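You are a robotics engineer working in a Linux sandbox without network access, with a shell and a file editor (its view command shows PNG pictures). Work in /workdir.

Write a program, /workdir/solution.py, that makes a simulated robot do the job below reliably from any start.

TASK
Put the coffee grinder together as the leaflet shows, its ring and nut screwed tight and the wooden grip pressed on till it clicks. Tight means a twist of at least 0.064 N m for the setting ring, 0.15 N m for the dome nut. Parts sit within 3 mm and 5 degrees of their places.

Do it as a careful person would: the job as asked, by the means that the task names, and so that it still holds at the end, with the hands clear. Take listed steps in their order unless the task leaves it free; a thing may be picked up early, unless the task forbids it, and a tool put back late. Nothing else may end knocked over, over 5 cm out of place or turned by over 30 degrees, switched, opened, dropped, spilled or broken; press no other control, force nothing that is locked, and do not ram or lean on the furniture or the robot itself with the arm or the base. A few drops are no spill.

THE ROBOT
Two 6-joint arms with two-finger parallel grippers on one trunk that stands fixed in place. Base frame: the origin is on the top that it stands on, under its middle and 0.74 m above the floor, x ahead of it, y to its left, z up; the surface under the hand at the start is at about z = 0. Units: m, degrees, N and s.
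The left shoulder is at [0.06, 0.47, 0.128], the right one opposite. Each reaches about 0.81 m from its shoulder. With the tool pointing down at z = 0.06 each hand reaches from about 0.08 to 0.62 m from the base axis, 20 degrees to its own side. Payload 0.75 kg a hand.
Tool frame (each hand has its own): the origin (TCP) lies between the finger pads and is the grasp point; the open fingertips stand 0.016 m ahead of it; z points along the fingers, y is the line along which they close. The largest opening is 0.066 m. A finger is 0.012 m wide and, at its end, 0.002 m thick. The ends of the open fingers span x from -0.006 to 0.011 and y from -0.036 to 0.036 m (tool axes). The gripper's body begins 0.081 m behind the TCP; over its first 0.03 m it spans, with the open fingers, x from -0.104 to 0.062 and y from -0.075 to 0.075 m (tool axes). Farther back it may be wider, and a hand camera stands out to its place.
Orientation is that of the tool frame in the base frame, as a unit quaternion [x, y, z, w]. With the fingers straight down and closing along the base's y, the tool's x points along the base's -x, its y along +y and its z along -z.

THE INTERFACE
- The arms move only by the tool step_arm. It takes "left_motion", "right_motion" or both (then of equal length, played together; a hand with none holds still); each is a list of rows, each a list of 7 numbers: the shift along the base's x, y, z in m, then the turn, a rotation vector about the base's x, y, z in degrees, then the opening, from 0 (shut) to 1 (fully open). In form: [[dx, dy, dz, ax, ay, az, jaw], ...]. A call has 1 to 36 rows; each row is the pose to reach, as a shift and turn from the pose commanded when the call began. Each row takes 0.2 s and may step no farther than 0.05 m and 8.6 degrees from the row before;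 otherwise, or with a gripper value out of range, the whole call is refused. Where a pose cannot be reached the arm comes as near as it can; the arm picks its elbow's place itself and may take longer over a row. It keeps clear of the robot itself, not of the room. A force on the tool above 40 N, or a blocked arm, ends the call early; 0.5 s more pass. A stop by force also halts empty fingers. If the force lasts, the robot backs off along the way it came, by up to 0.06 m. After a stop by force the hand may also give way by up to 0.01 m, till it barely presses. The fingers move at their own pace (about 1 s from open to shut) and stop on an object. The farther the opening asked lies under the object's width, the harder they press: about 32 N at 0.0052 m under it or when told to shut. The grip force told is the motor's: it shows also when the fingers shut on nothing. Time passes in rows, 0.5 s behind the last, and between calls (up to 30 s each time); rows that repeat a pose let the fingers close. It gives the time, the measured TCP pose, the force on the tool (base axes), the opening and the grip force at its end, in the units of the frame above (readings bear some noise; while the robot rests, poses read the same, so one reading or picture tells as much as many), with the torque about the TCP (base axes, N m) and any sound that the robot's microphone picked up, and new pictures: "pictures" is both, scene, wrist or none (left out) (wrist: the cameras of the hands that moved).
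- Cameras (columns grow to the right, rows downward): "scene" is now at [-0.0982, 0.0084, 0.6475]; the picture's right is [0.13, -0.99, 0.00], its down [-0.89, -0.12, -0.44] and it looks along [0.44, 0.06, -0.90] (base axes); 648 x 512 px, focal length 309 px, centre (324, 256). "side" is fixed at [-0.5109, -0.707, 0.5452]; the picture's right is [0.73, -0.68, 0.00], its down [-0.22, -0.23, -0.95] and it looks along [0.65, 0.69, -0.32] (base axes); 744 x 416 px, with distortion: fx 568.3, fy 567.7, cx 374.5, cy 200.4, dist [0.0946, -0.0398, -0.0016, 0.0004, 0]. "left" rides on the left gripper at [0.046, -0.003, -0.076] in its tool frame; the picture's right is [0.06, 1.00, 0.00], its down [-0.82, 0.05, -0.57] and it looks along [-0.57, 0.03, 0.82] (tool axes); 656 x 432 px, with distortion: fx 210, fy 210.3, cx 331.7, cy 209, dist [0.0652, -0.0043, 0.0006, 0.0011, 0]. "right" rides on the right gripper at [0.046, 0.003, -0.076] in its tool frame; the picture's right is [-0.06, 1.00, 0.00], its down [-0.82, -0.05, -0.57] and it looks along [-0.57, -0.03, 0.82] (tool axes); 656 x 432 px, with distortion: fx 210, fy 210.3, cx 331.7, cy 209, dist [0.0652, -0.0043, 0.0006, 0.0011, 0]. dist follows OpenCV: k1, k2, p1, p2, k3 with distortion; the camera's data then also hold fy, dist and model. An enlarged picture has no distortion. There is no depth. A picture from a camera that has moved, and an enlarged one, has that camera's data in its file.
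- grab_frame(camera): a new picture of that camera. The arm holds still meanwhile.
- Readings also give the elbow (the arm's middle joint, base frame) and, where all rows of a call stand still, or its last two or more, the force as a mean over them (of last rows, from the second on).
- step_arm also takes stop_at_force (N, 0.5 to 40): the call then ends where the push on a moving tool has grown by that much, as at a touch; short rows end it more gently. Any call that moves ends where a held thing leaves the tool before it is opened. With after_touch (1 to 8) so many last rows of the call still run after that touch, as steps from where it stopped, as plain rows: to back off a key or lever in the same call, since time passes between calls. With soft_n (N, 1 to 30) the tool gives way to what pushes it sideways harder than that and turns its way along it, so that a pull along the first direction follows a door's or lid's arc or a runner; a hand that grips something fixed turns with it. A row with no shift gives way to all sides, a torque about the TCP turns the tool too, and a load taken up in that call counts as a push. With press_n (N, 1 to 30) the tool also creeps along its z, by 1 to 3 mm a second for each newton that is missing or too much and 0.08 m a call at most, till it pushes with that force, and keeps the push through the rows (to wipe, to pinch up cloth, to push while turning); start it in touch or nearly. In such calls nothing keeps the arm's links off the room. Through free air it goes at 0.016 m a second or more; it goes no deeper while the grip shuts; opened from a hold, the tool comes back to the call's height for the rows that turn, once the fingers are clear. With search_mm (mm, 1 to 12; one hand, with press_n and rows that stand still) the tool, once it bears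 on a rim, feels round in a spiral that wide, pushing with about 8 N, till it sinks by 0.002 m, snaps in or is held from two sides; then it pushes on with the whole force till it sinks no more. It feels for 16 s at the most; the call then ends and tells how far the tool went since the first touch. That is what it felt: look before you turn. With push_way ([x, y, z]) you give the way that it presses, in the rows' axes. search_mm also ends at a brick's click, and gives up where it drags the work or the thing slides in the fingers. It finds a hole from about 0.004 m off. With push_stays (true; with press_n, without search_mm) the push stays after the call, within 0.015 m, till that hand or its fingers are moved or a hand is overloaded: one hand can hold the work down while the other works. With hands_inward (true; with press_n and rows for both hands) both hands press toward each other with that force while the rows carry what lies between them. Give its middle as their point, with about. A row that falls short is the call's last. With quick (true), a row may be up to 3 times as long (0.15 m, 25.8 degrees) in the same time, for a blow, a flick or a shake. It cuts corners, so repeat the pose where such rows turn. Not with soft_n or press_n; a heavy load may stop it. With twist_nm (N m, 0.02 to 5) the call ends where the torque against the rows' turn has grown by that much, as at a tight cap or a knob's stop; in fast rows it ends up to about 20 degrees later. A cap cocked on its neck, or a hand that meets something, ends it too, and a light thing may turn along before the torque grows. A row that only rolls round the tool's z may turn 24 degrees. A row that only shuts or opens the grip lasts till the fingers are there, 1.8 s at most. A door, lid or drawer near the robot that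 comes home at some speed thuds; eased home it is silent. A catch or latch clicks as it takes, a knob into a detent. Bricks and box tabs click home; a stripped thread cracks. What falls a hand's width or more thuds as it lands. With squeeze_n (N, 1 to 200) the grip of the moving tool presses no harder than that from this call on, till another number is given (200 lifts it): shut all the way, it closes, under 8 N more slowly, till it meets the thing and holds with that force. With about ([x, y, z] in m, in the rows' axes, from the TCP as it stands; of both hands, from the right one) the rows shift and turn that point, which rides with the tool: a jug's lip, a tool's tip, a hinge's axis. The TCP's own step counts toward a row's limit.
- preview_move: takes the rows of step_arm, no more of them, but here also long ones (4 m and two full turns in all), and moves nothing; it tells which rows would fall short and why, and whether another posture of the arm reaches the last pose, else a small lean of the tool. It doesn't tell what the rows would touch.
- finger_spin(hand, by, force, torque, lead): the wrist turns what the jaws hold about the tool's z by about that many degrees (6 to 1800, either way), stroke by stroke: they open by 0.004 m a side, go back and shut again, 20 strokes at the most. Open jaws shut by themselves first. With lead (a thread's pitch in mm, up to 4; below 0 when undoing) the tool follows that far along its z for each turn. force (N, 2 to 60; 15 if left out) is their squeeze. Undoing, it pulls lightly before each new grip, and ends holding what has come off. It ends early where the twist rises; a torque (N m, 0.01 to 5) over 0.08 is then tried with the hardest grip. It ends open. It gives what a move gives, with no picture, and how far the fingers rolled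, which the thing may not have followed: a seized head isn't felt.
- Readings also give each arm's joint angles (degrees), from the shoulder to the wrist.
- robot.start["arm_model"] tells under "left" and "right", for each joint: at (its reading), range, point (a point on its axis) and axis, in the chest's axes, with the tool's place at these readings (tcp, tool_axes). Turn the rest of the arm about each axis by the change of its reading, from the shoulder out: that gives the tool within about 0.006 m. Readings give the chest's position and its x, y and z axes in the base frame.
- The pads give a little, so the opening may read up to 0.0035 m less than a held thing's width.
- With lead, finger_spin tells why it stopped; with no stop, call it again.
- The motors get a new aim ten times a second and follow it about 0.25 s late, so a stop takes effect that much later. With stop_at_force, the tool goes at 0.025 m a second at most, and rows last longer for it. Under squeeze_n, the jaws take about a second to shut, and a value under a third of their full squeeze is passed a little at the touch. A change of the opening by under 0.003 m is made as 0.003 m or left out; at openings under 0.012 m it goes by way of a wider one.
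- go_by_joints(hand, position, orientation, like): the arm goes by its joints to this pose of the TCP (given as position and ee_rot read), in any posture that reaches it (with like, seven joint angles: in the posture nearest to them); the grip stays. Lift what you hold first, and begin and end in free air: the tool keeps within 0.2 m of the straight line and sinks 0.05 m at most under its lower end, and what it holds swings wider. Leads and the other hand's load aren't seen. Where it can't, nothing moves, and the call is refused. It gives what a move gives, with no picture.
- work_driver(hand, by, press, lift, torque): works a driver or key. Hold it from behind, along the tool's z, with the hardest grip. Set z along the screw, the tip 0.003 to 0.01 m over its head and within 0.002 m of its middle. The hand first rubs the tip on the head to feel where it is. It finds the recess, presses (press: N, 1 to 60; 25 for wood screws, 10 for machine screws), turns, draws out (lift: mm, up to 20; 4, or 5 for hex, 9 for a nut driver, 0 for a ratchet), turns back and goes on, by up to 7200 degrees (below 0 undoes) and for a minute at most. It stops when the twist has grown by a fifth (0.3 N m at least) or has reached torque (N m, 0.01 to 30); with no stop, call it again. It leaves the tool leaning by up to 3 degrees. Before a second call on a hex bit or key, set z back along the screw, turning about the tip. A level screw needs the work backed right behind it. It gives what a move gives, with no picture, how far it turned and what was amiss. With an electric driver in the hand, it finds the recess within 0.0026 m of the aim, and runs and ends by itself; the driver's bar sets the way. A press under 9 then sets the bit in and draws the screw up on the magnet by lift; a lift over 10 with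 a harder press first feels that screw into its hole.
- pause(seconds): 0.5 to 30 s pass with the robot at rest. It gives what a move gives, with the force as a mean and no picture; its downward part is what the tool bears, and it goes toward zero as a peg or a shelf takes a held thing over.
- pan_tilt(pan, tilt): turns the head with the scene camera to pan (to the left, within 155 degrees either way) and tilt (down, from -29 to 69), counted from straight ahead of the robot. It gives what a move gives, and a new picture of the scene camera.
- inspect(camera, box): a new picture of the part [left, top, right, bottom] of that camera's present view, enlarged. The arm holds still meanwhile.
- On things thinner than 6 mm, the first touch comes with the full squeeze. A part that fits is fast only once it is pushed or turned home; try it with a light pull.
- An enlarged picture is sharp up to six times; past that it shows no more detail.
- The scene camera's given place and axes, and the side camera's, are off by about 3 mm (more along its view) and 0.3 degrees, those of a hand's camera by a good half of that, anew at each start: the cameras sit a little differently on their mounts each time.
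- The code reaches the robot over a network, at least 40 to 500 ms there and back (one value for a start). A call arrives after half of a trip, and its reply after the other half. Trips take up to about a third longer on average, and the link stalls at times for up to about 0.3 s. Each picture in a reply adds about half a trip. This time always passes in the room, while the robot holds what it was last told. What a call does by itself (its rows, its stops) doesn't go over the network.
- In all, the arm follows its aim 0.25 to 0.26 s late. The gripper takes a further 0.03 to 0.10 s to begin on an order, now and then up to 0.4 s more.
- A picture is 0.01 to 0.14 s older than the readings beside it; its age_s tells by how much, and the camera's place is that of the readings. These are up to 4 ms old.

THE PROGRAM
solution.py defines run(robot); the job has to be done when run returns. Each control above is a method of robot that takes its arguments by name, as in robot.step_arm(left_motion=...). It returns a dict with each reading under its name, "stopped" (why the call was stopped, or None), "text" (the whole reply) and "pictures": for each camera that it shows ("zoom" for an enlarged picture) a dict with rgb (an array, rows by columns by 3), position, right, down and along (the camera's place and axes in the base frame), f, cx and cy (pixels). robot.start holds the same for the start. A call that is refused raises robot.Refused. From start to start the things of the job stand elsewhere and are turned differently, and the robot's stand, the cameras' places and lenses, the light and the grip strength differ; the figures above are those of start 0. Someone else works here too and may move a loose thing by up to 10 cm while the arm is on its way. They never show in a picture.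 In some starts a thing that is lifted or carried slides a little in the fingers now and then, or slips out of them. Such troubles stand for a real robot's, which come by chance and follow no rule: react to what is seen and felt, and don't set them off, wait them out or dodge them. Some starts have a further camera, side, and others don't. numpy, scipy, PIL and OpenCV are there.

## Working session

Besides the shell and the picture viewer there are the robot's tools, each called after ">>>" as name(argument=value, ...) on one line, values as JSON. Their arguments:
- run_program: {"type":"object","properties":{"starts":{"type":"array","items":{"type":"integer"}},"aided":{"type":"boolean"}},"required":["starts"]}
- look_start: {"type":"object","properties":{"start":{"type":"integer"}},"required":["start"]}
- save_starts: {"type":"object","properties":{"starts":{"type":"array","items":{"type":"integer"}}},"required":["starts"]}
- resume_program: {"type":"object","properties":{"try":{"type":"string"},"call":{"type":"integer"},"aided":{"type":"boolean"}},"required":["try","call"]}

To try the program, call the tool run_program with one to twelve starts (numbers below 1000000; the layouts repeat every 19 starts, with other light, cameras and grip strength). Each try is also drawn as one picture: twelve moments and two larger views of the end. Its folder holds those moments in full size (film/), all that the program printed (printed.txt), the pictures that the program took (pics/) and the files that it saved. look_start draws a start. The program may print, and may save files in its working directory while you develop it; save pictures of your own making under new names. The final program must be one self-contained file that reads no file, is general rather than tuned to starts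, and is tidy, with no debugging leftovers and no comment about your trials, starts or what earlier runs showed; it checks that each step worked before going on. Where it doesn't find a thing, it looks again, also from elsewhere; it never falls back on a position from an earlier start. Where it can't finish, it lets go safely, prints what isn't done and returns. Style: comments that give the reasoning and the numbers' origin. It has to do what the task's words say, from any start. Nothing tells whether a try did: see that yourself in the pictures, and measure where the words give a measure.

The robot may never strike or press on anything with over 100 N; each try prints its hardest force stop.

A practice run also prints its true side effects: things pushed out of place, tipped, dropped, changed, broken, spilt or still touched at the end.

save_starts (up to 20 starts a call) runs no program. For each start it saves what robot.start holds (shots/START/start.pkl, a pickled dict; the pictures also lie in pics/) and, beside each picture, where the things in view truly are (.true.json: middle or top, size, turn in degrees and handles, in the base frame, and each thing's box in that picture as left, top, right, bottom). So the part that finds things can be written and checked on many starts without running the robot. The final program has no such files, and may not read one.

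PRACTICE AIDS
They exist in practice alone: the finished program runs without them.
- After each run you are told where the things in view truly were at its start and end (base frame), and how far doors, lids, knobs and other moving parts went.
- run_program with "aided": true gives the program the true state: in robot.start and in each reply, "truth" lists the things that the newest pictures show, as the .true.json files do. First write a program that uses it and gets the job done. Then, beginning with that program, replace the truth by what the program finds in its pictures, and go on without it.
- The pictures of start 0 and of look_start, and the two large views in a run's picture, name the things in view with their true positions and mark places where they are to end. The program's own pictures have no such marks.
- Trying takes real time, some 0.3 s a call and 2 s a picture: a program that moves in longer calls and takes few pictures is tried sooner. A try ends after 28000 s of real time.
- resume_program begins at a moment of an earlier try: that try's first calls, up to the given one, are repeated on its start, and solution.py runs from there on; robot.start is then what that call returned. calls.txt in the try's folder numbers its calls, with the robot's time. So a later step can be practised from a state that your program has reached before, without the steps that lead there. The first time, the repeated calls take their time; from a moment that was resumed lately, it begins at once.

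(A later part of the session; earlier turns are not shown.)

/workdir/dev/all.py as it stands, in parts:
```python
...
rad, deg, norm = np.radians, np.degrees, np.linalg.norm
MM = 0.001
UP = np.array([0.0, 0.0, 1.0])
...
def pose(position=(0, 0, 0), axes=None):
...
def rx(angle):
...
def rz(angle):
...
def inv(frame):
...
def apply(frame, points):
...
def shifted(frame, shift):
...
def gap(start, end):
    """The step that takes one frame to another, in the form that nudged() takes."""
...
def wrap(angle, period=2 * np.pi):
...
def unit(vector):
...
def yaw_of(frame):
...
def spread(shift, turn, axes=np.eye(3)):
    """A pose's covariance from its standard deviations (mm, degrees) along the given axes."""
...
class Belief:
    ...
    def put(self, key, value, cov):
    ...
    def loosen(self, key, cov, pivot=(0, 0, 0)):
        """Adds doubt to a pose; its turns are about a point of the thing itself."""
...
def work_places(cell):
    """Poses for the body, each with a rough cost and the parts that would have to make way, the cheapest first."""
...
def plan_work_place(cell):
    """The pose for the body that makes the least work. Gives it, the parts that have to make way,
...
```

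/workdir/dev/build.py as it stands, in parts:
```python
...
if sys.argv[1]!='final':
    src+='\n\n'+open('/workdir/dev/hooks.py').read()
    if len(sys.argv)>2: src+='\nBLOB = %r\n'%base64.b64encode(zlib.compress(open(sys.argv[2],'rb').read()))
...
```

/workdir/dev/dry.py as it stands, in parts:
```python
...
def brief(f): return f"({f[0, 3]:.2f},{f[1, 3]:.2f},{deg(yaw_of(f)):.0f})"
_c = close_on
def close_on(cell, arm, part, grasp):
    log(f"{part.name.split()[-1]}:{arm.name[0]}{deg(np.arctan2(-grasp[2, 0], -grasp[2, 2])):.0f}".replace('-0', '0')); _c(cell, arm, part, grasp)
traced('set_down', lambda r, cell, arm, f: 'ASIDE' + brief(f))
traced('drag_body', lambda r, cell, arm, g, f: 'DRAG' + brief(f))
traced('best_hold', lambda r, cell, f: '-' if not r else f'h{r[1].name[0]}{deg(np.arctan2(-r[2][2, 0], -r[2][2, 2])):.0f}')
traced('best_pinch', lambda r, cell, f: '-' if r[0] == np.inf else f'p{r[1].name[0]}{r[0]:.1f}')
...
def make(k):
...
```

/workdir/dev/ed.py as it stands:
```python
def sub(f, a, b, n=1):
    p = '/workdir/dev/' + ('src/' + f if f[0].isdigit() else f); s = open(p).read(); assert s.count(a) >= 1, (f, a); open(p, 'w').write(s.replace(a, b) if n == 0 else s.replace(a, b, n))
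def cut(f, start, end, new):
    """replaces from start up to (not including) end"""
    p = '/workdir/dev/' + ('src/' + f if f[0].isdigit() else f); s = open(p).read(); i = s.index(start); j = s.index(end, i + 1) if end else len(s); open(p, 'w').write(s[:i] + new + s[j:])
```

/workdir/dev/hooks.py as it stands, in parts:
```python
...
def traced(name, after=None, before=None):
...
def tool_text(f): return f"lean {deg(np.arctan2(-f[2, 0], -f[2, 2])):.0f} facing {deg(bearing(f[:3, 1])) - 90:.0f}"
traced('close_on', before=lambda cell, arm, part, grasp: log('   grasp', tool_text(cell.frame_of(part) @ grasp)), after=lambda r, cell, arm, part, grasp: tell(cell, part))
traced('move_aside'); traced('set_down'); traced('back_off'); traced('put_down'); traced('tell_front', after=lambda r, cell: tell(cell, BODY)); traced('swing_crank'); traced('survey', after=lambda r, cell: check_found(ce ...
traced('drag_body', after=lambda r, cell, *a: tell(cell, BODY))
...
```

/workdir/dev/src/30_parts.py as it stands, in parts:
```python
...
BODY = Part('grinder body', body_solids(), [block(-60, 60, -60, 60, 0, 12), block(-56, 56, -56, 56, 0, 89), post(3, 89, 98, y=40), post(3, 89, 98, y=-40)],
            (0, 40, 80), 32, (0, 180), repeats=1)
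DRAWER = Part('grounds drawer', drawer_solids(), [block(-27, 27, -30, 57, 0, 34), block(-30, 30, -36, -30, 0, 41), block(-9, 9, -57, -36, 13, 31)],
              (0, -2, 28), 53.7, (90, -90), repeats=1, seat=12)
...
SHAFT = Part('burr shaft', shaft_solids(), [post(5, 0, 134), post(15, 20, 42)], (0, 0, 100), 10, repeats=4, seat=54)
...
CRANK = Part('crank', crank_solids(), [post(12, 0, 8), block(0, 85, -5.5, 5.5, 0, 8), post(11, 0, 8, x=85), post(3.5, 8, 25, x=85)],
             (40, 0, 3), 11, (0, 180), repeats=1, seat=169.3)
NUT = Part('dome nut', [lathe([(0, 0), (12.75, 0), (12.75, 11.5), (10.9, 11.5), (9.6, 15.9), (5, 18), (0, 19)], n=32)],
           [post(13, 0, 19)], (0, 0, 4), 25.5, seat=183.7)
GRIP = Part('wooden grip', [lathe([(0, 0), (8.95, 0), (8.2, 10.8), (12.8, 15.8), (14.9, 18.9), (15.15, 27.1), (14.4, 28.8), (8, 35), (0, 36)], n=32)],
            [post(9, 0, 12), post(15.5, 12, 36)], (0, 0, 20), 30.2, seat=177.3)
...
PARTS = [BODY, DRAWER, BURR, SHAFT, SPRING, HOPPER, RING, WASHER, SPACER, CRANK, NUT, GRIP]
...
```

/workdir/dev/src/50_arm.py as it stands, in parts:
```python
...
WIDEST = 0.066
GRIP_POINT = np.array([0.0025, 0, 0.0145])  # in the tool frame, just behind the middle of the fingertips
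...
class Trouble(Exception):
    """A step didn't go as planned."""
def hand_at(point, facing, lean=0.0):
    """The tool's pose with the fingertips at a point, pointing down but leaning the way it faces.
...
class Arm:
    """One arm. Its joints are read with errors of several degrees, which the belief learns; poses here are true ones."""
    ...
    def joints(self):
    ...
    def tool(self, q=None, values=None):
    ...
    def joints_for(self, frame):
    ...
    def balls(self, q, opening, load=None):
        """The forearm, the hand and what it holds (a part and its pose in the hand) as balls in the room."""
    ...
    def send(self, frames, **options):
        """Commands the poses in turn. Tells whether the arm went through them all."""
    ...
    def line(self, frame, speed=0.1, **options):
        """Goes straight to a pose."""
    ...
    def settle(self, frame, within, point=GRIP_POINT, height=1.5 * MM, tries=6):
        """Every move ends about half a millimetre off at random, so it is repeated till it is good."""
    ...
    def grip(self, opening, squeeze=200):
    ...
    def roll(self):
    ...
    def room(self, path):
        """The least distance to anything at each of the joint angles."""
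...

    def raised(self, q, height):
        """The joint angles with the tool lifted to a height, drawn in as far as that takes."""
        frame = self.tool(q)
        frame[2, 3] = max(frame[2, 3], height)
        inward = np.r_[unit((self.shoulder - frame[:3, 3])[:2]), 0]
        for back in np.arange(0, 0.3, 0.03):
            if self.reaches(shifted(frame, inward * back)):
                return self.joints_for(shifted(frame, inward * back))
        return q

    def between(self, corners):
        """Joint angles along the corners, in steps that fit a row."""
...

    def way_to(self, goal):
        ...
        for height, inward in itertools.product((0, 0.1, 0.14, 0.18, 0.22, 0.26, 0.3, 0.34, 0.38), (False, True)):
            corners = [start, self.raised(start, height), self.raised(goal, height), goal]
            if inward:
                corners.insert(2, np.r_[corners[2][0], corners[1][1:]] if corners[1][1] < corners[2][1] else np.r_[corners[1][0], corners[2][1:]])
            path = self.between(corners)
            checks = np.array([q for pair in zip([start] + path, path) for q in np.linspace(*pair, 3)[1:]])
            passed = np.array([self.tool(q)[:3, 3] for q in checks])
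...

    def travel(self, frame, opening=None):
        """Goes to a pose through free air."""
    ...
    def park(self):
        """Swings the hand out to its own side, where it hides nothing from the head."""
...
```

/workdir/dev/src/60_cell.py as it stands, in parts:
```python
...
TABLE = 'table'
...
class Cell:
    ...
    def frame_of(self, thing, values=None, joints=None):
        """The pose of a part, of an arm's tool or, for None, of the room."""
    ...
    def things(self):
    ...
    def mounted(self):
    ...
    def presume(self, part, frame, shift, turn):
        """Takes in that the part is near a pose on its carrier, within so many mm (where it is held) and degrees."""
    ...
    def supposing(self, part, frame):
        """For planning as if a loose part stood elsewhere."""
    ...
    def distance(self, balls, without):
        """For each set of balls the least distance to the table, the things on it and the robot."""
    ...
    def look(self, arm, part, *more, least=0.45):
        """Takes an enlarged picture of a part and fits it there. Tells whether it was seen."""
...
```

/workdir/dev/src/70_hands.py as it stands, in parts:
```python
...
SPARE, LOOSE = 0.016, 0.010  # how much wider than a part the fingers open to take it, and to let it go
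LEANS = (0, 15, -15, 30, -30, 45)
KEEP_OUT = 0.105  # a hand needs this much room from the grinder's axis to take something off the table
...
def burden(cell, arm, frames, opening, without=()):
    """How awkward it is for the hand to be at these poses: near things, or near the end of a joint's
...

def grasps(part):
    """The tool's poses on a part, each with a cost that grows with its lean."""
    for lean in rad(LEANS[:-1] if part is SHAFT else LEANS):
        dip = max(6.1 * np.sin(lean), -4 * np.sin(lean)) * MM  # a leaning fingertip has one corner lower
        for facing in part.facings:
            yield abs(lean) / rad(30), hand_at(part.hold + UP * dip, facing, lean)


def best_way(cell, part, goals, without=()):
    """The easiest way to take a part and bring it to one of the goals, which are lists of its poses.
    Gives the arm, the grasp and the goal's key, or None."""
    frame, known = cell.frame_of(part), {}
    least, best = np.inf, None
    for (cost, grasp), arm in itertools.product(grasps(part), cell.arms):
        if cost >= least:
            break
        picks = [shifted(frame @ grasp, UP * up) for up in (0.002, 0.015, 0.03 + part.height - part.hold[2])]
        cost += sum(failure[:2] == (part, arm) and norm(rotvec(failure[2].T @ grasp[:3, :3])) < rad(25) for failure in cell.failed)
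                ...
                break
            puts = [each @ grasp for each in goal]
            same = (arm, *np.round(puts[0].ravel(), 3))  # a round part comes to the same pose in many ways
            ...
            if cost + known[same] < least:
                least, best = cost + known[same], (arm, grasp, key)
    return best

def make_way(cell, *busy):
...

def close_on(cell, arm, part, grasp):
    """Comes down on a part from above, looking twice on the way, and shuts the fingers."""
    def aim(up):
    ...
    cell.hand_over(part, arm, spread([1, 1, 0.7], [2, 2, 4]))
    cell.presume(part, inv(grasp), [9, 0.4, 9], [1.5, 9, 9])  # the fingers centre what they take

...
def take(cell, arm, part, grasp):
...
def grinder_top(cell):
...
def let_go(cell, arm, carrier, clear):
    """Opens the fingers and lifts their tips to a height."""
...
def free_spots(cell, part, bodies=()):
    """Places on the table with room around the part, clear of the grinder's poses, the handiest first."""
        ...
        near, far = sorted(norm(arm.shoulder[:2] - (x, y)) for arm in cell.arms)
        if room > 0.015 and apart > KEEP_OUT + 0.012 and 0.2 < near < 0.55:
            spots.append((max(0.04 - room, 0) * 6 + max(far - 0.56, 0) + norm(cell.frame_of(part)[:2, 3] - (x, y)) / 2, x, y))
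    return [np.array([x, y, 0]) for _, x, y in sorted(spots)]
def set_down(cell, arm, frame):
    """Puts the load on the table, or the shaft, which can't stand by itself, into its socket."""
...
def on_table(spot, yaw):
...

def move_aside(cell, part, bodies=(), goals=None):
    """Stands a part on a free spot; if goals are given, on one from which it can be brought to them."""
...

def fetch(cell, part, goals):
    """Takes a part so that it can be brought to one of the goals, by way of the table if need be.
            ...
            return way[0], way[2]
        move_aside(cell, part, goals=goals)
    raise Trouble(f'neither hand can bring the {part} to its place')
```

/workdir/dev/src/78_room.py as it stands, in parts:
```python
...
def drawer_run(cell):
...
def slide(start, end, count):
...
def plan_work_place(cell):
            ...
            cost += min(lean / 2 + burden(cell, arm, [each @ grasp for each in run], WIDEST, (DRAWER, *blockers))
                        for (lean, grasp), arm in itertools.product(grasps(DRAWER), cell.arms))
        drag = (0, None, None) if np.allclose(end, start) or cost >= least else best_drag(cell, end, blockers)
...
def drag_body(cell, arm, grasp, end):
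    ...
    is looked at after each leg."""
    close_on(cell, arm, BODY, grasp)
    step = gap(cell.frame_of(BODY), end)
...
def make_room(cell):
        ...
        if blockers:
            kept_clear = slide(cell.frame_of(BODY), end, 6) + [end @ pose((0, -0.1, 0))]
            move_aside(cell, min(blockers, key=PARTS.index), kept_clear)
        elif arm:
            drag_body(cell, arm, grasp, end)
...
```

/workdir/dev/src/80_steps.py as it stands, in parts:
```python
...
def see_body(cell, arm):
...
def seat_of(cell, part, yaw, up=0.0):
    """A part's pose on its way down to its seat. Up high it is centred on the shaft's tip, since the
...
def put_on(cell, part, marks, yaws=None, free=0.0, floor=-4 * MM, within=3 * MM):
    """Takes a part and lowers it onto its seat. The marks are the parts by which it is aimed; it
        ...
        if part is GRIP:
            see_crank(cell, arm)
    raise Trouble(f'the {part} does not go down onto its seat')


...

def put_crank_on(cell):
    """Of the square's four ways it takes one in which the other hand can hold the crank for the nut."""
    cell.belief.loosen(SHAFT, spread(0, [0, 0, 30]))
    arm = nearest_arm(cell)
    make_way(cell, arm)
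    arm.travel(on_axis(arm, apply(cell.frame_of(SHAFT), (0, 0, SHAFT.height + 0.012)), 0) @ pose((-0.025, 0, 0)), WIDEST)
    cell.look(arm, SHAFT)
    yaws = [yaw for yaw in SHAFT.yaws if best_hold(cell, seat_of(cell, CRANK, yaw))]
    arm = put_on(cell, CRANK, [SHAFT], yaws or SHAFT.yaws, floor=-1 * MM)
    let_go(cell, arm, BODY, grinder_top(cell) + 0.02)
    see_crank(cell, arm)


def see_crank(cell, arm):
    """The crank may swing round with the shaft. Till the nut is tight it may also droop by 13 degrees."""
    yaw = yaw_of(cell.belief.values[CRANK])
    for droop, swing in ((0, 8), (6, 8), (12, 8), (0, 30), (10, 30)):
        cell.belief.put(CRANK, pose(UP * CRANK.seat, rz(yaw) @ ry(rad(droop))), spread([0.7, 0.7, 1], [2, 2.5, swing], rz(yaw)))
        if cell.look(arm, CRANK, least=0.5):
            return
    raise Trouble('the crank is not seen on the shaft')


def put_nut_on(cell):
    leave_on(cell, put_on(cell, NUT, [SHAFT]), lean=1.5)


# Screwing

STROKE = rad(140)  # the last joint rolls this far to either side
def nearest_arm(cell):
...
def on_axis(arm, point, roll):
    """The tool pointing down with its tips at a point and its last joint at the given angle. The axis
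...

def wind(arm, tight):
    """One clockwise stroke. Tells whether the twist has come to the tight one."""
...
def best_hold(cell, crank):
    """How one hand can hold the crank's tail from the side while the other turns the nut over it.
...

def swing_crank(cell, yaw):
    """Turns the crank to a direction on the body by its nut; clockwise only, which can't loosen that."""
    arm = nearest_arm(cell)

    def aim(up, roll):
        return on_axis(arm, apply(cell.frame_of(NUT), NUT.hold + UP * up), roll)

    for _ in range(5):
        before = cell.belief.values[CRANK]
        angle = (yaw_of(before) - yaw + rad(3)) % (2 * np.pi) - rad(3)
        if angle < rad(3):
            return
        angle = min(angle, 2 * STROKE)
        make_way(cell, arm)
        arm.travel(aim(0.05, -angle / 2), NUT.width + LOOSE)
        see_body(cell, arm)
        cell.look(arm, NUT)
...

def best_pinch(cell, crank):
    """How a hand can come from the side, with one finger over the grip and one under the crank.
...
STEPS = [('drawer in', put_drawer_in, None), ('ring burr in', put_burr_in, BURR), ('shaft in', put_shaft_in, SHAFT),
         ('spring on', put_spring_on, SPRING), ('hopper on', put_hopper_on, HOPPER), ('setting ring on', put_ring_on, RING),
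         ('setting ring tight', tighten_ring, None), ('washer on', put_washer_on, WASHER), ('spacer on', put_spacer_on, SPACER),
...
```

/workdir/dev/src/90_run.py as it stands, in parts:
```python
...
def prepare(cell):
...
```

```bash
cd /workdir/dev; cat > d3.py <<'E'
import dry
from dry import *
_w = Arm.way_to
def way_to(self, goal):
    try: return _w(self, goal)
    except Trouble:
        s = self.joints(); print('start', deg(s), self.tool(s)[:3,3]*1000, 'goal', deg(goal), self.tool(goal)[:3,3]*1000, 'ends', self.room([s, goal])*1000, 'load', self.load, sys._getframe(2).f_code.co_name)
        for h in (0.22,0.3,0.38):
            c=[s,self.raised(s,h),self.raised(goal,h),goal]; p=self.between(c); print(h,[ (self.tool(q)[:3,3]*1000).round() for q in c[1:3]], (self.room(p)*1000).round())
        o=[a for a in self.cell.arms if a is not self][0]; print('other', deg(o.joints()), o.tool()[:3,3]*1000)
        raise
Arm.way_to = way_to
for k in (10,15):
    cell = make(k)
    try:
        make_way(cell); prepare(cell)
        for name, step, part in STEPS: step(cell)
    except Trouble as t: print(k, t, brief(cell.frame_of(BODY)))
cell=make(11); print({p.name.split()[-1]:brief(cell.frame_of(p)) for p in cell.things()}); 
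for c,e,b in work_places(cell)[:8]: print(round(c,1),brief(e),b)
r=plan_work_place(cell); print(brief(r[0]),r[1:3]); print(best_way(cell,DRAWER,{0:[cell.frame_of(DRAWER)]}) is not None, len(free_spots(cell,DRAWER)))
E
python3 d3.py
```

```text
start [ 72.9  12.9 114.2  31.4  30.6 -56.2] [141.3 -24.9  52.9] goal [ 72.2  29.4  52.2   8.4  69.6 -16.7] [215.4 102.2 231. ] ends [19.9 22.1] load dome nut put_on
0.22 [array([141., -25., 220.]), array([215., 102., 231.])] [ 5. 13. 27. 42. 57. 40. 39. 33. 25. 22.]
0.3 [array([141., -25., 300.]), array([208.,  73., 300.])] [ -0.   6.  22.  36.  55.  77. 104.  97.  96.  98.  91.  57.  22.]
0.38 [array([141., -25., 380.]), array([192.,  15., 380.])] [ -6.   0.  13.  29.  57.  84. 112. 134. 147. 162. 167. 165. 139. 116.  85.  54.  22.]
other [-50.  -14.5  89.3   0.  105.2   0. ] [235.2 678.7 312.5]
10 the right hand finds no free way (0.22,0.09,88)
start [ 34.4  -3.  122.9   9.4  47.1 -33.2] [335.4 252.2  88.2] goal [  61.1    6.1   77.5   13.2  103.8 -118.6] [197.  130.6 260.2] ends [17.4 16.2] load copper hopper put_on
0.22 [array([335., 252., 220.]), array([197., 131., 260.])] [13. 12. 14. 37. 40. 45. 48. 51. 55. 59. 51. 41. 33. 26. 14.  4.  7. 13. 19. 16.]
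0.3 [array([335., 252., 300.]), array([197., 131., 300.])] [ 9.  4.  6. 31. 36. 45. 52. 58. 66. 74. 82. 89. 81. 72. 65. 60. 56. 54. 55. 56. 57. 56. 16.]
0.38 [array([335., 252., 380.]), array([197., 131., 260.])] [ 4. -5. -0. 15. 17. 30. 41. 70. 68. 68. 69. 73. 80. 88. 98. 88. 76. 64. 53. 43. 36. 31. 27. 16.]
other [-50.  -14.5  89.3  -0.  105.2  -0. ] [ 235.2 -678.7  312.5]
15 the left hand finds no free way (0.21,0.13,178)
{'body': '(0.29,0.05,8)', 'drawer': '(0.12,0.17,-165)', 'burr': '(0.26,0.28,-96)', 'shaft': '(0.38,-0.22,-93)', 'spring': '(0.40,-0.10,-177)', 'hopper': '(0.38,0.35,-45)', 'washer': '(0.32,-0.16,-93)', 'spacer': '(0.27,-0.07,32)', 'crank': '(0.18,-0.01,112)', 'ring': '(0.33,0.20,28)', 'nut': '(0.26,-0.34,-129)', 'grip': '(0.46,-0.06,-180)', 'board': '(0.30,-0.19,-93)'}
2.0 (0.29,0.05,8) {spacer}
2.3 (0.29,0.05,-52) set()
2.3 (0.29,0.07,28) set()
2.4 (0.31,0.05,8) set()
2.5 (0.29,0.05,-72) set()
2.5 (0.29,0.07,48) set()
2.5 (0.31,0.07,8) set()
2.6 (0.29,0.07,-52) set()
(0.29,0.05,8) ({spacer}, None)
False 51
```

```bash
cd /workdir/dev; python3 - <<'E'
from ed import *
cut('50_arm.py', "    def raised(self", "    def between(", '''    def raised(self, q, height):
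        """Joint angles that lift the tool to a height, drawn in as far as that takes."""
        frame, corners = self.tool(q), [q]
        inward = np.r_[unit((self.shoulder - frame[:3, 3])[:2]), 0]
        for up in np.linspace(0, height - frame[2, 3], max(int((height - frame[2, 3]) / 0.075 + 2), 0))[1:] if height > frame[2, 3] else ():
            frames = (shifted(frame, UP * up + inward * back) for back in np.arange(0, 0.3, 0.03))
            corners += [self.joints_for(each) for each in itertools.islice(filter(self.reaches, frames), 1)]
        return corners

''')
sub('50_arm.py', """            corners = [start, self.raised(start, height), self.raised(goal, height), goal]
            if inward:
                corners.insert(2, np.r_[corners[2][0], corners[1][1:]] if corners[1][1] < corners[2][1] else np.r_[corners[1][0], corners[2][1:]])
            path = self.between(corners)
""", """            up, down = self.raised(start, height), self.raised(goal, height)[::-1]
            far, near = sorted((up[-1], down[0]), key=lambda q: -q[1])
            path = self.between(up + [np.r_[far[0], near[1:]]] * inward + down)
""")
sub('50_arm.py', "for up in np.linspace(0, height - frame[2, 3], max(int((height - frame[2, 3]) / 0.075 + 2), 0))[1:] if height > frame[2, 3] else ():", "rise = max(height - frame[2, 3], 0)\n        for up in np.linspace(0, rise, int(np.ceil(rise / 0.075)) + 1)[1:]:")
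cut('70_hands.py', "def grasps(", "def best_way(", '''def grasps(part):
    """Ways to take a part, the plainest first: a cost, the tool's pose on the part as the fingers shut,
    and its pose afterwards. A hand that is tipped to one side pulls the part straight between its pads."""
    for tips, lean in itertools.product(((0,), (9, -9)), rad(LEANS[:-1] if part is SHAFT else LEANS)):
        dip = max(6.1 * np.sin(lean), -4 * np.sin(lean)) * MM  # a leaning fingertip has one corner lower
        for facing, tip in itertools.product(part.facings, rad(tips)):
            held = hand_at(part.hold + UP * dip, facing, lean)
            yield abs(lean) / rad(30) + 2.5 * bool(tip), held @ pose(GRIP_POINT, rx(tip)) @ pose(-GRIP_POINT), held


''')
sub('70_hands.py', "Gives the arm, the grasp and the goal's key, or None.", "Gives the arm, the grasp's two poses and the goal's key, or None.")
sub('70_hands.py', "for (cost, grasp), arm in itertools.product(grasps(part), cell.arms):", "for (cost, grasp, held), arm in itertools.product(grasps(part), cell.arms):")
sub('70_hands.py', "puts = [each @ grasp for each in goal]", "puts = [each @ held for each in goal]")
sub('70_hands.py', "(arm, grasp, key)\n", "(arm, (grasp, held), key)\n")
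sub('70_hands.py', "def close_on(cell, arm, part, grasp):", "def close_on(cell, arm, part, grasp, held):")
sub('70_hands.py', "cell.presume(part, inv(grasp), [9, 0.4, 9], [1.5, 9, 9])", "cell.belief.loosen(part, spread(0, [deg(norm(gap(grasp, held)[3:])), 0, 0]), part.hold)\n    cell.presume(part, inv(held), [9, 0.4, 9], [1.5, 9, 9])")
sub('70_hands.py', "    close_on(cell, arm, part, grasp)\n", "    close_on(cell, arm, part, *grasp)\n")
sub('78_room.py', "close_on(cell, arm, BODY, grasp)", "close_on(cell, arm, BODY, grasp, grasp)")
sub('78_room.py', "for (lean, grasp), arm in itertools.product(grasps(DRAWER), cell.arms))", "for (lean, _, grasp), arm in itertools.product(grasps(DRAWER), cell.arms) if lean < 2)")
sub('dry.py', "def close_on(cell, arm, part, grasp):", "def close_on(cell, arm, part, grasp, held):")
sub('dry.py', ".replace('-0', '0')); _c(cell, arm, part, grasp)", ".replace('-0', '0') + '/' * (not np.allclose(grasp, held))); _c(cell, arm, part, grasp, held)")
sub('hooks.py', "lambda cell, arm, part, grasp:", "lambda cell, arm, part, grasp, held:")
sub('hooks.py', "lambda r, cell, arm, part, grasp:", "lambda r, cell, arm, part, grasp, held:")
E
(timeout 550 python3 dry.py 10 11 5 17 > d1.txt 2>&1 &  timeout 550 python3 dry.py 15 4 18 1 > d2.txt 2>&1; wait); cat d1.txt d2.txt
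```

```text
10 (0.14,0.24,68) crank:r0 ASIDE(0.10,-0.22,-30) nut:l-15 ASIDE(0.14,-0.02,90) body:l0 DRAG(0.21,0.09,88) drawer:l-15 burr:l0 shaft:l30 spring:l0 hopper:l0 ring:l0 washer:l0 spacer:l0 hr-80 - - - crank:r30 nut:r30 hr-80 pr0.1 grip:r0 pr0.1 | 544s cpu 13
11 (0.29,0.05,8) body:l0 DRAG(0.29,0.05,-152) drawer:l15/ burr:l0 shaft:r15 spring:r15 hopper:l-15 ring:l0 washer:r15 spacer:r15 hr-80 - - - TROUBLE neither hand can move the crank | 394s cpu 15
5 (0.32,0.03,-7) body:l0 DRAG(0.23,0.03,153) drawer:l-15 burr:l0 shaft:r15 spring:r15 hopper:l0 [tight 3 close_on] [tight 4 put_on] ring:r-30 washer:r15 spacer:r15 hr-80 - - hr-70 crank:r0 nut:l0 hr-70 pr0.2 grip:l-30 pr0.2 | 597s cpu 16
17 (0.40,0.33,-29) burr:l-30 ASIDE(0.08,0.16,-30) hopper:l45 ASIDE(0.08,-0.18,-150) ring:r-15 ASIDE(0.12,-0.08,60) body:l0 DRAG(0.23,0.11,-9) drawer:l-15/ burr:l-15 shaft:r30 spring:l0 TROUBLE neither hand can move the copper hopper | 313s cpu 45
15 (0.20,0.21,178) spring:l-15 ASIDE(0.14,0.02,-150) ring:r15 ASIDE(0.28,-0.04,-120) body:l0 DRAG(0.21,0.13,178) drawer:l30 burr:l0 shaft:r30 spring:l-15 hopper:l15 ring:l0 washer:l15 spacer:l-15 hr-80 - - - crank:l15/ nut:l-15 TROUBLE the left hand finds no free way | 462s cpu 16
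4 (0.37,0.14,-82) crank:l0 ASIDE(0.38,0.56,-150) spacer:l-15 ASIDE(0.14,0.08,90) body:l0 DRAG(0.27,0.05,178) drawer:l-15 burr:l0 shaft:r15 spring:l0 hopper:l0 ring:l0 washer:r15 spacer:l30 hr-80 - - - crank:l-30 nut:l15 hr-80 pr0.1 grip:r15 pr0.1 | 581s cpu 35
18 (0.31,0.08,34) body:l0 DRAG(0.29,0.05,-146) drawer:l30/ burr:l0 shaft:r15 spring:r15 hopper:l15 ring:l0 washer:r15 spacer:r15 hr-80 - - hr-60 crank:r15 nut:r15 hr-60 pr0.3 grip:l45 pr0.3 | 534s cpu 19
1 (0.33,0.19,117) body:l0 DRAG(0.29,0.05,157) drawer:l30 ASIDE(0.12,0.16,0) drawer:l-15/ burr:l0 shaft:r15 spring:r15 hopper:l30 ring:r30 washer:r15 spacer:l-30 hr-80 - - hr-80 crank:r15 nut:l15 hr-80 pr0.1 grip:r-30 pr0.1 | 600s cpu 17
```

```bash
cd /workdir/dev; sed -i 's/c=\[s,self.raised(s,h),self.raised(goal,h),goal\]/c=self.raised(s,h)+self.raised(goal,h)[::-1]/; s/for k in (10,15)/for k in map(int,sys.argv[1:])/; /^cell=make(11)/,$d' d3.py; cat >> d3.py <<'E'
    else: continue
    print({p.name.split()[-1]:brief(cell.frame_of(p)) for p in cell.things() if cell.carriers[p] is None})
    if part:
        F=cell.frame_of(part)
        for (c,g,h),arm in itertools.product(grasps(part),cell.arms):
            picks=[shifted(F@g,UP*u) for u in (0.002,0.015,0.03+part.height-part.hold[2])]
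            if all(map(arm.reaches,picks)) and len(part.facings)<4: print(arm, round(c,1), 'room', cell.distance(np.array([arm.balls(arm.joints_for(f),part.width+SPARE) for f in picks]),(TABLE,*cell.arms,part))*1000, end='; ')
E
python3 d3.py 11 15 > d1.txt & python3 d3.py 17 > d2.txt; wait; cat d1.txt d2.txt
```

```text
11 neither hand can move the crank (0.29,0.05,-152)
{'body': '(0.29,0.05,-152)', 'crank': '(0.18,-0.01,112)', 'nut': '(0.26,-0.34,-129)', 'grip': '(0.46,-0.06,-180)', 'board': '(0.30,-0.19,-93)'}
right hand 0.5 room [-1.5 -1.5 10.1]; left hand 0.5 room [-0.2 -0.2  9.5]; right hand 0.5 room [-0.2 -0.2  9.5]; right hand 1.0 room [-6.9 -2.9  9.8]; left hand 1.0 room [-7.6 -2.5 11.1]; right hand 1.0 room [-7.6 -2.5 11.1]; right hand 1.5 room [-6.2 -6.2 10.3]; right hand 2.5 room [-17.7 -17.7  -0.6]; left hand 2.5 room [-18.8 -18.8  -0.7]; right hand 2.5 room [-18.8 -18.8  -0.7]; right hand 3.0 room [-18.2 -18.2  -6.9]; left hand 3.0 room [-8.1 -8.1  6.2]; left hand 3.0 room [-16.9 -16.9  -8.5]; right hand 3.0 room [-16.9 -16.9  -8.5]; right hand 3.5 room [12.9 15.5 29. ]; right hand 3.5 room [-23.7 -19.6  -8.8]; left hand 3.5 room [-1.   7.4 16.5]; left hand 3.5 room [-24.9 -19.5  -6.2]; right hand 3.5 room [-24.9 -19.5  -6.2]; right hand 3.5 room [12.1 16.  29.4]; right hand 4.0 room [12.4 12.8 29.4]; right hand 4.0 room [-23.5 -23.5  -8.1]; start [67.  44.2 56.9  9.6 90.5 39.1] [227.5  -9.8  50.4] goal [ 64.9  18.5  66.2   0.9 110.3   3. ] [227.  107.5 228.5] ends [19.3 22.2] load dome nut put_on
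0.22 [array([227., -10., 107.]), array([227., -10., 163.])] [ 7. 10. 19. 21. 13. 10. 10. 13. 20. 30. 22.]
0.3 [array([227., -10., 113.]), array([227., -10., 175.])] [ 5. 10. 20. 22. 12.  6. 25. 48. 74. 96. 95. 94. 94. 95. 96. 71. 47. 22.]
0.38 [array([227., -10., 116.]), array([227., -10., 182.])] [  5.  12.  21.  24.  16.  16.  35.  64.  92. 111. 102.  94.  86.  79.  73.  48.  22.]
other [-50.  -14.5  89.3  -0.  105.2   0. ] [ 235.2 -678.7  312.5]
15 the left hand finds no free way (0.22,0.13,178)
{'body': '(0.22,0.13,178)', 'grip': '(0.34,0.02,32)', 'board': '(0.23,-0.15,-111)'}
17 neither hand can move the copper hopper (0.24,0.11,-9)
{'body': '(0.24,0.11,-9)', 'hopper': '(0.08,-0.18,-150)', 'washer': '(0.33,-0.12,-112)', 'spacer': '(0.36,-0.02,-92)', 'crank': '(0.32,-0.23,173)', 'ring': '(0.12,-0.08,60)', 'nut': '(0.39,0.02,3)', 'grip': '(0.51,0.14,-50)', 'board': '(0.30,-0.14,-112)'}
right hand 1.0 room [73.7 83.6 97.1]; right hand 1.0 room [61.6 74.3 98. ]; right hand 1.5 room [ 57.1  69.7 103.4]; right hand 3.0 room [ 82.3  89.1 111. ]; right hand 3.0 room [ 81.7  89.8 112.2]; right hand 3.5 room [ 77.6  86.5 111. ]; right hand 3.5 room [70.1 79.9 79.9]; right hand 3.5 room [63.6 74.9 80.7]; right hand 3.5 room [ 57.1  70.  105. ]; right hand 4.0 room [54.  66.5 99.2]; right hand 4.0 room [56.7 69.7 86.3]; 
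```

```bash
cd /workdir/dev; python3 - <<'E'
from ed import *
cut('50_arm.py', "    def raised(self", "    def between(", '''    def raised(self, q, height, wide):
        """Joint angles that lift the tool to a height, drawn in as far as that takes; if so told, in
        a bow that is that much wider of the grinder."""
        frame, corners = self.tool(q), [q]
        inward = unit((self.shoulder - frame[:3, 3]) * (1, 1, 0))
        if wide:
            frame = shifted(frame, wide * unit((frame - self.cell.frame_of(BODY))[:3, 3] * (1, 1, 0)))
        rise = max(height - frame[2, 3], 0)
        for up in np.linspace(0, rise, int(np.ceil(rise / 0.075)) + 1)[1:]:
            frames = (shifted(frame, UP * up + inward * back) for back in np.arange(0, 0.3, 0.03))
            corners += [self.joints_for(each) for each in itertools.islice(filter(self.reaches, frames), 1)]
        return corners

''')
cut('50_arm.py', "    def way_to(self", "    def travel(", '''    def way_to(self, goal):
        """The lowest way that keeps 25 mm from everything, or else the widest. Near its ends it may be as tight as they are."""
        start = self.joints()
        ends = self.room([start, goal])
        places = [self.tool(q)[:3, 3] for q in (start, goal)]
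        options = []
        for wide, height, inward in itertools.product((0, 0.05)[:1 + (BODY in self.cell.carriers)], (0, *np.arange(0.1, 0.4, 0.04)), (False, True)):
            up, down = self.raised(start, height, wide), self.raised(goal, height, 0)[::-1]
            far, near = sorted((up[-1], down[0]), key=lambda q: -q[1])
            path = self.between(up + [np.r_[far[0], near[1:]]] * inward + down)
            checks = np.array([q for pair in zip([start] + path, path) for q in np.linspace(*pair, 3)[1:]])
            passed = np.array([self.tool(q)[:3, 3] for q in checks])
            needed = np.min([end - 3 * MM + 0.08 * norm(passed - place, axis=1) for end, place in zip(ends, places)], axis=0)
            room = self.room(checks)
            options.append((np.min(room - np.minimum(needed, 0.025)), room.min(), path))
            if options[-1][0] >= 0:
                break
        spare, least, path = max(options, key=lambda option: option[0])
        if spare < -0.012 and least < 0.004:
            raise Trouble(f'the {self} finds no free way')
        return path

''')
sub('70_hands.py', """        if room > 0.015 and apart > KEEP_OUT + 0.012 and 0.2 < near < 0.55:
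            spots.append((max(0.04 - room, 0) * 6 + max(far - 0.56, 0) + norm(cell.frame_of(part)[:2, 3] - (x, y)) / 2, x, y))""",
"""        if room > 0.004 and apart > KEEP_OUT and 0.2 < near < 0.55:
            tight = max(0.04 - room, 0) * 6 + max(0.015 - room, 0) * 30 + max(KEEP_OUT + 0.02 - apart, 0) * 10
            spots.append((tight + max(far - 0.56, 0) + norm(cell.frame_of(part)[:2, 3] - (x, y)) / 2, x, y))""")
cut('70_hands.py', "def move_aside(", "def fetch(", '''def move_aside(cell, part, goals, bodies=()):
    """Stands a part on a free spot from which it can be brought to one of the goals. If the body is yet
    to be slid, that spot is clear of the given poses, and any such spot does at a pinch."""
    spots = free_spots(cell, part, bodies)
    for choosy, spot in itertools.product((True, False)[:1 + bool(bodies)], spots[:30] + spots[30:150:3]):
        yaws = np.arange(0, 2 * np.pi, np.pi / 6)
        if not best_way(cell, part, {yaw: on_table(spot, yaw) for yaw in yaws}):
            continue
        if choosy:
            with cell.supposing(BODY, bodies[-1] if bodies else cell.frame_of(BODY)):
                good = [yaw for yaw in (yaws if part.repeats else yaws[:1]) if could_bring(cell, part, pose(spot, rz(yaw)), goals)]
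            yaws = yaws if good and not part.repeats else good
        way = best_way(cell, part, {yaw: on_table(spot, yaw) for yaw in yaws})
        if way:
            arm, grasp, yaw = way
            take(cell, arm, part, grasp)
            return set_down(cell, arm, pose(spot, rz(yaw)))
    raise Trouble(f'neither hand can move the {part}')


def could_bring(cell, part, frame, goals):
    with cell.supposing(part, frame):
        return best_way(cell, part, goals, limit=4) is not None


''')
sub('70_hands.py', "def best_way(cell, part, goals, without=()):", "def best_way(cell, part, goals, without=(), limit=np.inf):")
sub('70_hands.py', "    least, best = np.inf, None\n    for (cost, grasp, held), arm in itertools.product(grasps(part), cell.arms):\n        if cost >= least:\n            break\n", "    least, best = limit, None\n    if not goals:\n        return None\n    for (cost, grasp, held), arm in itertools.product(grasps(part), cell.arms):\n        if cost >= least:\n            break\n")
sub('70_hands.py', "move_aside(cell, part, goals=goals)", "move_aside(cell, part, goals)")
sub('78_room.py', """            kept_clear = slide(cell.frame_of(BODY), end, 6) + [end @ pose((0, -0.1, 0))]
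            move_aside(cell, min(blockers, key=PARTS.index), kept_clear)
""", """            part = min(blockers, key=PARTS.index)
            with cell.supposing(BODY, end):
                goals = drawer_run(cell) if part is DRAWER else {yaw: [end @ pose(UP * up, rz(yaw)) for up in (part.seat, 0.2)] for yaw in part.yaws}
            move_aside(cell, part, goals, [end @ pose((0, -0.1, 0))] + slide(cell.frame_of(BODY), end, 6))
""")
# crank: any direction, by turning the shaft first
cut('80_steps.py', "def put_crank_on(", "def see_crank(", '''def put_crank_on(cell):
    """The crank has to point where the other hand can hold it for the nut. If none of the square's
    four ways does, the shaft is turned first."""
    def choices(turn):
        cranks = {yaw: seat_of(cell, CRANK, yaw - turn) for yaw in SHAFT.yaws}
        goals = {yaw: [crank, shifted(crank, UP * 0.035)] for yaw, crank in cranks.items() if best_hold(cell, crank)}
        return [yaw for yaw, goal in goals.items() if any(burden(cell, arm, [each @ grasp for each in goal], CRANK.width + LOOSE, (CRANK,)) < 1.5
                                                          for (_, _, grasp), arm in itertools.product(grasps(CRANK), cell.arms))]

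    arm = nearest_arm(cell)
    for _ in range(3):
        make_way(cell, arm)
        arm.travel(on_axis(arm, apply(cell.frame_of(SHAFT), (0, 0, SHAFT.height + 0.012)), 0) @ pose((-0.025, 0, 0)), WIDEST)
        cell.belief.loosen(SHAFT, spread(0, [0, 0, 30]))
        see_body(cell, arm)
        cell.look(arm, SHAFT)
        yaws = choices(0)
        if yaws:
            arm = put_on(cell, CRANK, [SHAFT], yaws, floor=-1 * MM)
            let_go(cell, arm, BODY, grinder_top(cell) + 0.02)
            return see_crank(cell, arm)
        turn = max(rad([45, 30, 60, 15, 75]), key=lambda turn: len(choices(turn)))
        flats = wrap(yaw_of(on_axis(arm, cell.frame_of(SHAFT)[:3, 3], 0)) - yaw_of(cell.frame_of(SHAFT)), np.pi / 2)
        spin(cell, arm, SHAFT, 0.118, flats, turn)
    raise Trouble('there is no way to put the crank on')


''')
cut('80_steps.py', "def swing_crank(", "def best_pinch(", '''def swing_crank(cell, yaw):
    """Turns the crank to a direction on the body by its nut; clockwise only, which can't loosen that."""
    arm = nearest_arm(cell)
    for _ in range(5):
        angle = (yaw_of(cell.belief.values[CRANK]) - yaw + rad(3)) % (2 * np.pi) - rad(3)
        if angle < rad(3):
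            return
        angle = min(angle, 2 * STROKE)
        make_way(cell, arm)
        spin(cell, arm, NUT, NUT.hold[2], -angle / 2, angle)
        arm.park()
        see_crank(cell, None)
    raise Trouble('the crank does not stay where it is turned to')


''')
sub('80_steps.py', "def wind(arm, tight):", '''def spin(cell, arm, part, height, roll, angle):
    """Takes the shaft, or the nut on it, at a height on that part, and turns it gently clockwise with all that it carries."""
    def aim(up, roll):
        return on_axis(arm, apply(cell.frame_of(part), UP * (height + up)), roll)

    arm.travel(aim(0.045, roll), part.width + LOOSE)
    see_body(cell, arm)
    cell.look(arm, part)
    arm.line(aim(0, roll), speed=0.05)
    arm.settle(aim(0, roll), MM, (0, 0, GRIP_POINT[2]), MM, tries=4)
    arm.grip(0, 15)
    arm.send([arm.command @ pose(axes=rz(each)) for each in angle * (1 - np.cos(np.linspace(0, np.pi, 4 + int(angle / rad(5))))) / 2])
    arm.grip(part.width + LOOSE)
    arm.line(aim(0.045, arm.roll()), speed=0.07)
    for each in {SHAFT, CRANK, NUT, GRIP} & {*cell.mounted()}:
        cell.belief.put(each, pose(axes=rz(-angle)) @ cell.belief.values[each], spread(0.5, [0.4, 0.4, 5]))


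def wind(arm, tight):''')
sub('80_steps.py', """        if cell.look(arm, CRANK, least=0.5):
            return
""", """        if cell.look(arm, CRANK, least=0.5):
            if GRIP in cell.mounted():
                cell.belief.put(GRIP, inv(cell.frame_of(BODY)) @ seat_of(cell, GRIP, 0), spread(1, 1))
            return
""")
sub('80_steps.py', """    see_crank(cell, arm)
    cell.belief.put(GRIP, inv(cell.frame_of(BODY)) @ seat_of(cell, GRIP, 0), spread(1, 1))
""", "    see_crank(cell, arm)\n")
sub('dry.py', "traced('best_hold', lambda r, cell, f: '-' if not r else f'h{r[1].name[0]}{deg(np.arctan2(-r[2][2, 0], -r[2][2, 2])):.0f}')", "traced('spin', lambda r, cell, arm, part, *a: 'SPIN' + part.name.split()[-1])")
sub('hooks.py', "traced('swing_crank');", "traced('spin');")
E
(timeout 570 python3 dry.py 11 10 0 1 2 3 4 5 6 7 > d1.txt 2>&1 &  timeout 570 python3 dry.py 15 17 8 9 12 13 14 16 18 > d2.txt 2>&1; wait); cat d1.txt d2.txt
```

```text
11 (0.29,0.05,8) body:l0 DRAG(0.29,0.05,-152) drawer:l15/ burr:l0 shaft:r15 spring:r15 hopper:l-15 ring:l0 washer:r15 spacer:r15 TROUBLE neither hand can move the crank | 394s cpu 16
10 (0.14,0.24,68) crank:r-30 ASIDE(0.10,-0.22,-150) nut:r-15 ASIDE(0.14,-0.04,60) body:l0 DRAG(0.21,0.09,88) drawer:l-15 burr:l0 shaft:l30 spring:l0 hopper:l0 ring:l0 washer:l0 spacer:l0 crank:r-30 ASIDE(0.12,-0.22,-120) crank:r15/ nut:r30 pr0.1 grip:r0 pr0.1 SPINnut | 556s cpu 15
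0 (0.35,0.11,-63) body:l0 DRAG(0.33,0.07,-43) drawer:l-15 burr:l-15 shaft:r30 spring:r30 hopper:l30 ring:l-15 washer:l15 spacer:r45 crank:l30 nut:l0 pr0.1 grip:l30 pr0.1 | 510s cpu 14
1 (0.33,0.19,117) body:l0 DRAG(0.29,0.05,157) drawer:l15 ASIDE(0.14,0.16,0) drawer:l-15/ burr:l0 shaft:r15 spring:r15 hopper:l30 ring:r30 washer:r15 spacer:l-30 crank:r15 nut:l15 pr0.1 grip:r-30 pr0.1 SPINnut | 598s cpu 20
2 (0.28,0.04,-51) body:l0 DRAG(0.27,0.05,-151) drawer:l15 burr:l0 shaft:r15 spring:r15 hopper:l0 ring:r-30 washer:r15 spacer:l0 crank:r-15 nut:r15 pr0.1 grip:r15 pr0.1 SPINnut | 560s cpu 13
3 (0.22,0.13,-86) body:l0 DRAG(0.21,0.11,-166) drawer:l0 ASIDE(0.20,0.30,-150) drawer:l30 burr:l-30 shaft:r30 spring:r30 hopper:l0 ring:l0 washer:r30 spacer:r45 crank:r-15 nut:r30 pr0.0 grip:r-15 pr0.0 SPINnut | 553s cpu 16
4 (0.37,0.14,-82) crank:l0 ASIDE(0.08,0.24,0) spacer:l-15 ASIDE(0.14,0.08,90) body:l0 DRAG(0.27,0.05,178) drawer:l-15 burr:l0 shaft:r15 spring:l0 hopper:l0 ring:l0 washer:r15 spacer:l30 crank:l0 nut:l15 pr0.1 grip:r15 pr0.1 SPINnut | 570s cpu 38
5 (0.32,0.03,-7) body:l0 DRAG(0.23,0.03,153) drawer:l-15 burr:l0 shaft:r15 spring:r15 hopper:l0 [tight 3 close_on] [tight 4 put_on] ring:r-30 washer:r15 spacer:r15 crank:r0 nut:l0 pr0.2 grip:l-30 pr0.2 SPINnut | 595s cpu 20
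6 (0.27,0.02,-100) body:l0 DRAG(0.23,0.03,-160) drawer:l15 burr:l-30 shaft:r15 spring:r15 hopper:l0 ring:l0 washer:r15 spacer:r15 crank:r0 nut:r15 pr0.0 grip:r15 pr0.0 SPINnut | 549s cpu 18
7 (0.26,0.13,-19) drawer:l-15 burr:l0 shaft:r30 spring:l0 hopper:l30 ring:l0 washer:l45 spacer:l0 crank:r0 ASIDE(0.20,-0.12,60) crank:l0 nut:l30 pr0.3 grip:r45 pr0.3 | 529s cpu 11
15 (0.20,0.21,178) spring:l-15 ASIDE(0.14,0.02,-150) ring:r15 ASIDE(0.28,-0.04,-120) body:l0 DRAG(0.21,0.13,178) drawer:l30 burr:l0 shaft:r30 spring:l-15 hopper:l15 ring:l0 washer:l15 spacer:l-15 crank:l15/ nut:l-15 pr0.1 grip:l0 pr0.1 SPINnut | 577s cpu 21
17 (0.40,0.33,-29) burr:l-30 ASIDE(0.08,0.16,-30) hopper:l0 ASIDE(0.14,0.28,-60) ring:r-15 ASIDE(0.12,-0.10,60) body:l0 DRAG(0.23,0.11,-9) drawer:l-15/ burr:l-15 shaft:r30 spring:l0 hopper:l0 ring:r30 washer:l30 spacer:l0 crank:r15 nut:l0 pr0.1 grip:l-30 TROUBLE the left hand finds no free way | 557s cpu 40
8 (0.33,0.09,-15) body:l0 DRAG(0.31,0.09,-35) drawer:l-15 burr:l0 shaft:r30 spring:l15 hopper:l0 ring:r30 washer:l15 spacer:r30 crank:l0 nut:r30 pr0.2 grip:l15 pr0.2 | 536s cpu 10
9 (0.32,0.08,-84) body:l0 DRAG(0.33,0.09,-124) drawer:l-15 burr:l0 shaft:r30 spring:l15 hopper:l0 ring:l30 washer:l30 spacer:r30 crank:l15 nut:r30 pr0.2 grip:l15 pr0.2 SPINnut | 545s cpu 14
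12 (0.20,0.16,-178) body:l0 DRAG(0.21,0.13,-178) drawer:l-15 burr:l0 shaft:r30 spring:l0 hopper:l0 ring:l15 washer:l45 spacer:l0 crank:r-15 nut:l0 pr0.1 grip:l0 pr0.1 SPINnut | 532s cpu 10
13 (0.33,0.20,119) body:l0 DRAG(0.21,0.15,99) drawer:l-15 burr:l0 shaft:l15 spring:l0 hopper:l0 ring:l0 washer:l0 spacer:l15 crank:r30 nut:l30 pr0.0 grip:r15 pr0.0 SPINnut | 517s cpu 15
14 (0.18,0.10,118) ring:l0 ASIDE(0.36,-0.02,-60) body:l0 DRAG(0.21,0.09,118) drawer:l-15 burr:l0 shaft:r30 spring:l0 hopper:l0 ring:l0 washer:l15 spacer:l15 crank:r15 nut:l0 pr0.0 grip:l0 pr0.0 SPINnut | 512s cpu 11
16 (0.20,-0.01,126) body:l0 DRAG(0.21,-0.03,146) drawer:l-15 burr:l0 shaft:r15 spring:r0 hopper:r30 ring:l15 washer:r0 spacer:r0 crank:r0 nut:r0 pl0.0 grip:r15 pl0.0 SPINnut | 536s cpu 13
18 (0.31,0.08,34) body:l0 DRAG(0.29,0.05,-146) drawer:l30/ burr:l0 shaft:r15 spring:r15 hopper:l15 ring:l0 washer:r15 spacer:r15 crank:r15 nut:r15 pr0.3 grip:l45 pr0.3 | 534s cpu 24
```

```bash
cd /workdir/dev; cat >> d3.py <<'E'
    if k==11:
        sp=free_spots(cell,CRANK); print(len(sp)); 
        print([bool(best_way(cell, part, {yaw: on_table(s, yaw) for yaw in np.arange(12)*0.52})) for s in sp[:12]])
E
python3 d3.py 11 > d1.txt & python3 d3.py 17 > d2.txt; wait; tail -3 d1.txt | cut -c1-300; cat d2.txt | cut -c1-300
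```

```text
{'body': '(0.29,0.05,-152)', 'crank': '(0.18,-0.01,112)', 'nut': '(0.26,-0.34,-129)', 'grip': '(0.46,-0.06,-180)', 'board': '(0.30,-0.19,-93)'}
right hand 0.5 room [-1.5 -1.5 10.1]; left hand 0.5 room [-0.2 -0.2  9.5]; right hand 0.5 room [-0.2 -0.2  9.5]; right hand 1.0 room [-6.9 -2.9  9.8]; left hand 1.0 room [-7.6 -2.5 11.1]; right hand 1.0 room [-7.6 -2.5 11.1]; right hand 1.5 room [-6.2 -6.2 10.3]; right hand 2.5 room [-17.7 -17.7  -0
[False, False, False, False, False, False, False, False, False, False, False, False]
start [ 64.    7.7  80.7   0.1  91.7 139.8] [235.2 111.  225.8] goal [ 47.2  53.3  38.7 -29.3  94.5 -78.5] [508.6 129.3  76.3] ends [16.9 15.1] load None close_onTraceback (most recent call last):
  File "/workdir/dev/d3.py", line 5, in way_to
    try: return _w(self, goal)
                ~~^^^^^^^^^^^^
  File "all.py", line 866, in way_to
    raise Trouble(f'the {self} finds no free way')
dry.Trouble: the left hand finds no free way

During handling of the above exception, another exception occurred:

Traceback (most recent call last):
  File "/workdir/dev/d3.py", line 17, in <module>
    for name, step, part in STEPS: step(cell)
                                   ~~~~^^^^^^
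  File "all.py", line 2170, in put_grip_on
    leave_on(cell, put_on(cell, GRIP, [CRANK], floor=-1 * MM, within=4.5 * MM), shift=1, lean=1.5)
                   ~~~~~~^^^^^^^^^^^^^^^^^^^^^^^^^^^^^^^^^^^^^^^^^^^^^^^^^^^^^
  File "all.py", line 1859, in put_on
    arm, yaw = fetch(cell, part, goals)
               ~~~~~^^^^^^^^^^^^^^^^^^^
  File "all.py", line 1362, in fetch
    take(cell, way[0], part, way[1])
    ~~~~^^^^^^^^^^^^^^^^^^^^^^^^^^^^
  File "all.py", line 1242, in take
    close_on(cell, arm, part, *grasp)
    ~~~~~~~~^^^^^^^^^^^^^^^^^^^^^^^^^
  File "/workdir/dev/dry.py", line 47, in close_on
    log(f"{part.name.split()[-1]}:{arm.name[0]}{deg(np.arctan2(-grasp[2, 0], -grasp[2, 2])):.0f}".replace('-0', '0') + '/' * (not np.allclose(grasp, held))); _c(cell, arm, part, grasp, held)
                                                                                                                                                              ~~^^^^^^^^^^^^^^^^^^^^^^^^^^^^^^
  File "all.py", line 1205, in close_on
    arm.travel(aim(above + 0.03), part.width + SPARE)
    ~~~~~~~~~~^^^^^^^^^^^^^^^^^^^^^^^^^^^^^^^^^^^^^^^
  File "all.py", line 876, in travel
    path = self.way_to(self.joints_for(frame))
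  File "/workdir/dev/d3.py", line 9, in way_to
    c=self.raised(s,h)+self.raised(goal,h)[::-1]; p=self.between(c); print(h,[ (self.tool(q)[:3,3]*1000).round() for q in c[1:3]], (self.room(p)*1000).round())
      ~~~~~~~~~~~^^^^^
TypeError: Arm.raised() missing 1 required positional argument: 'wide'
```

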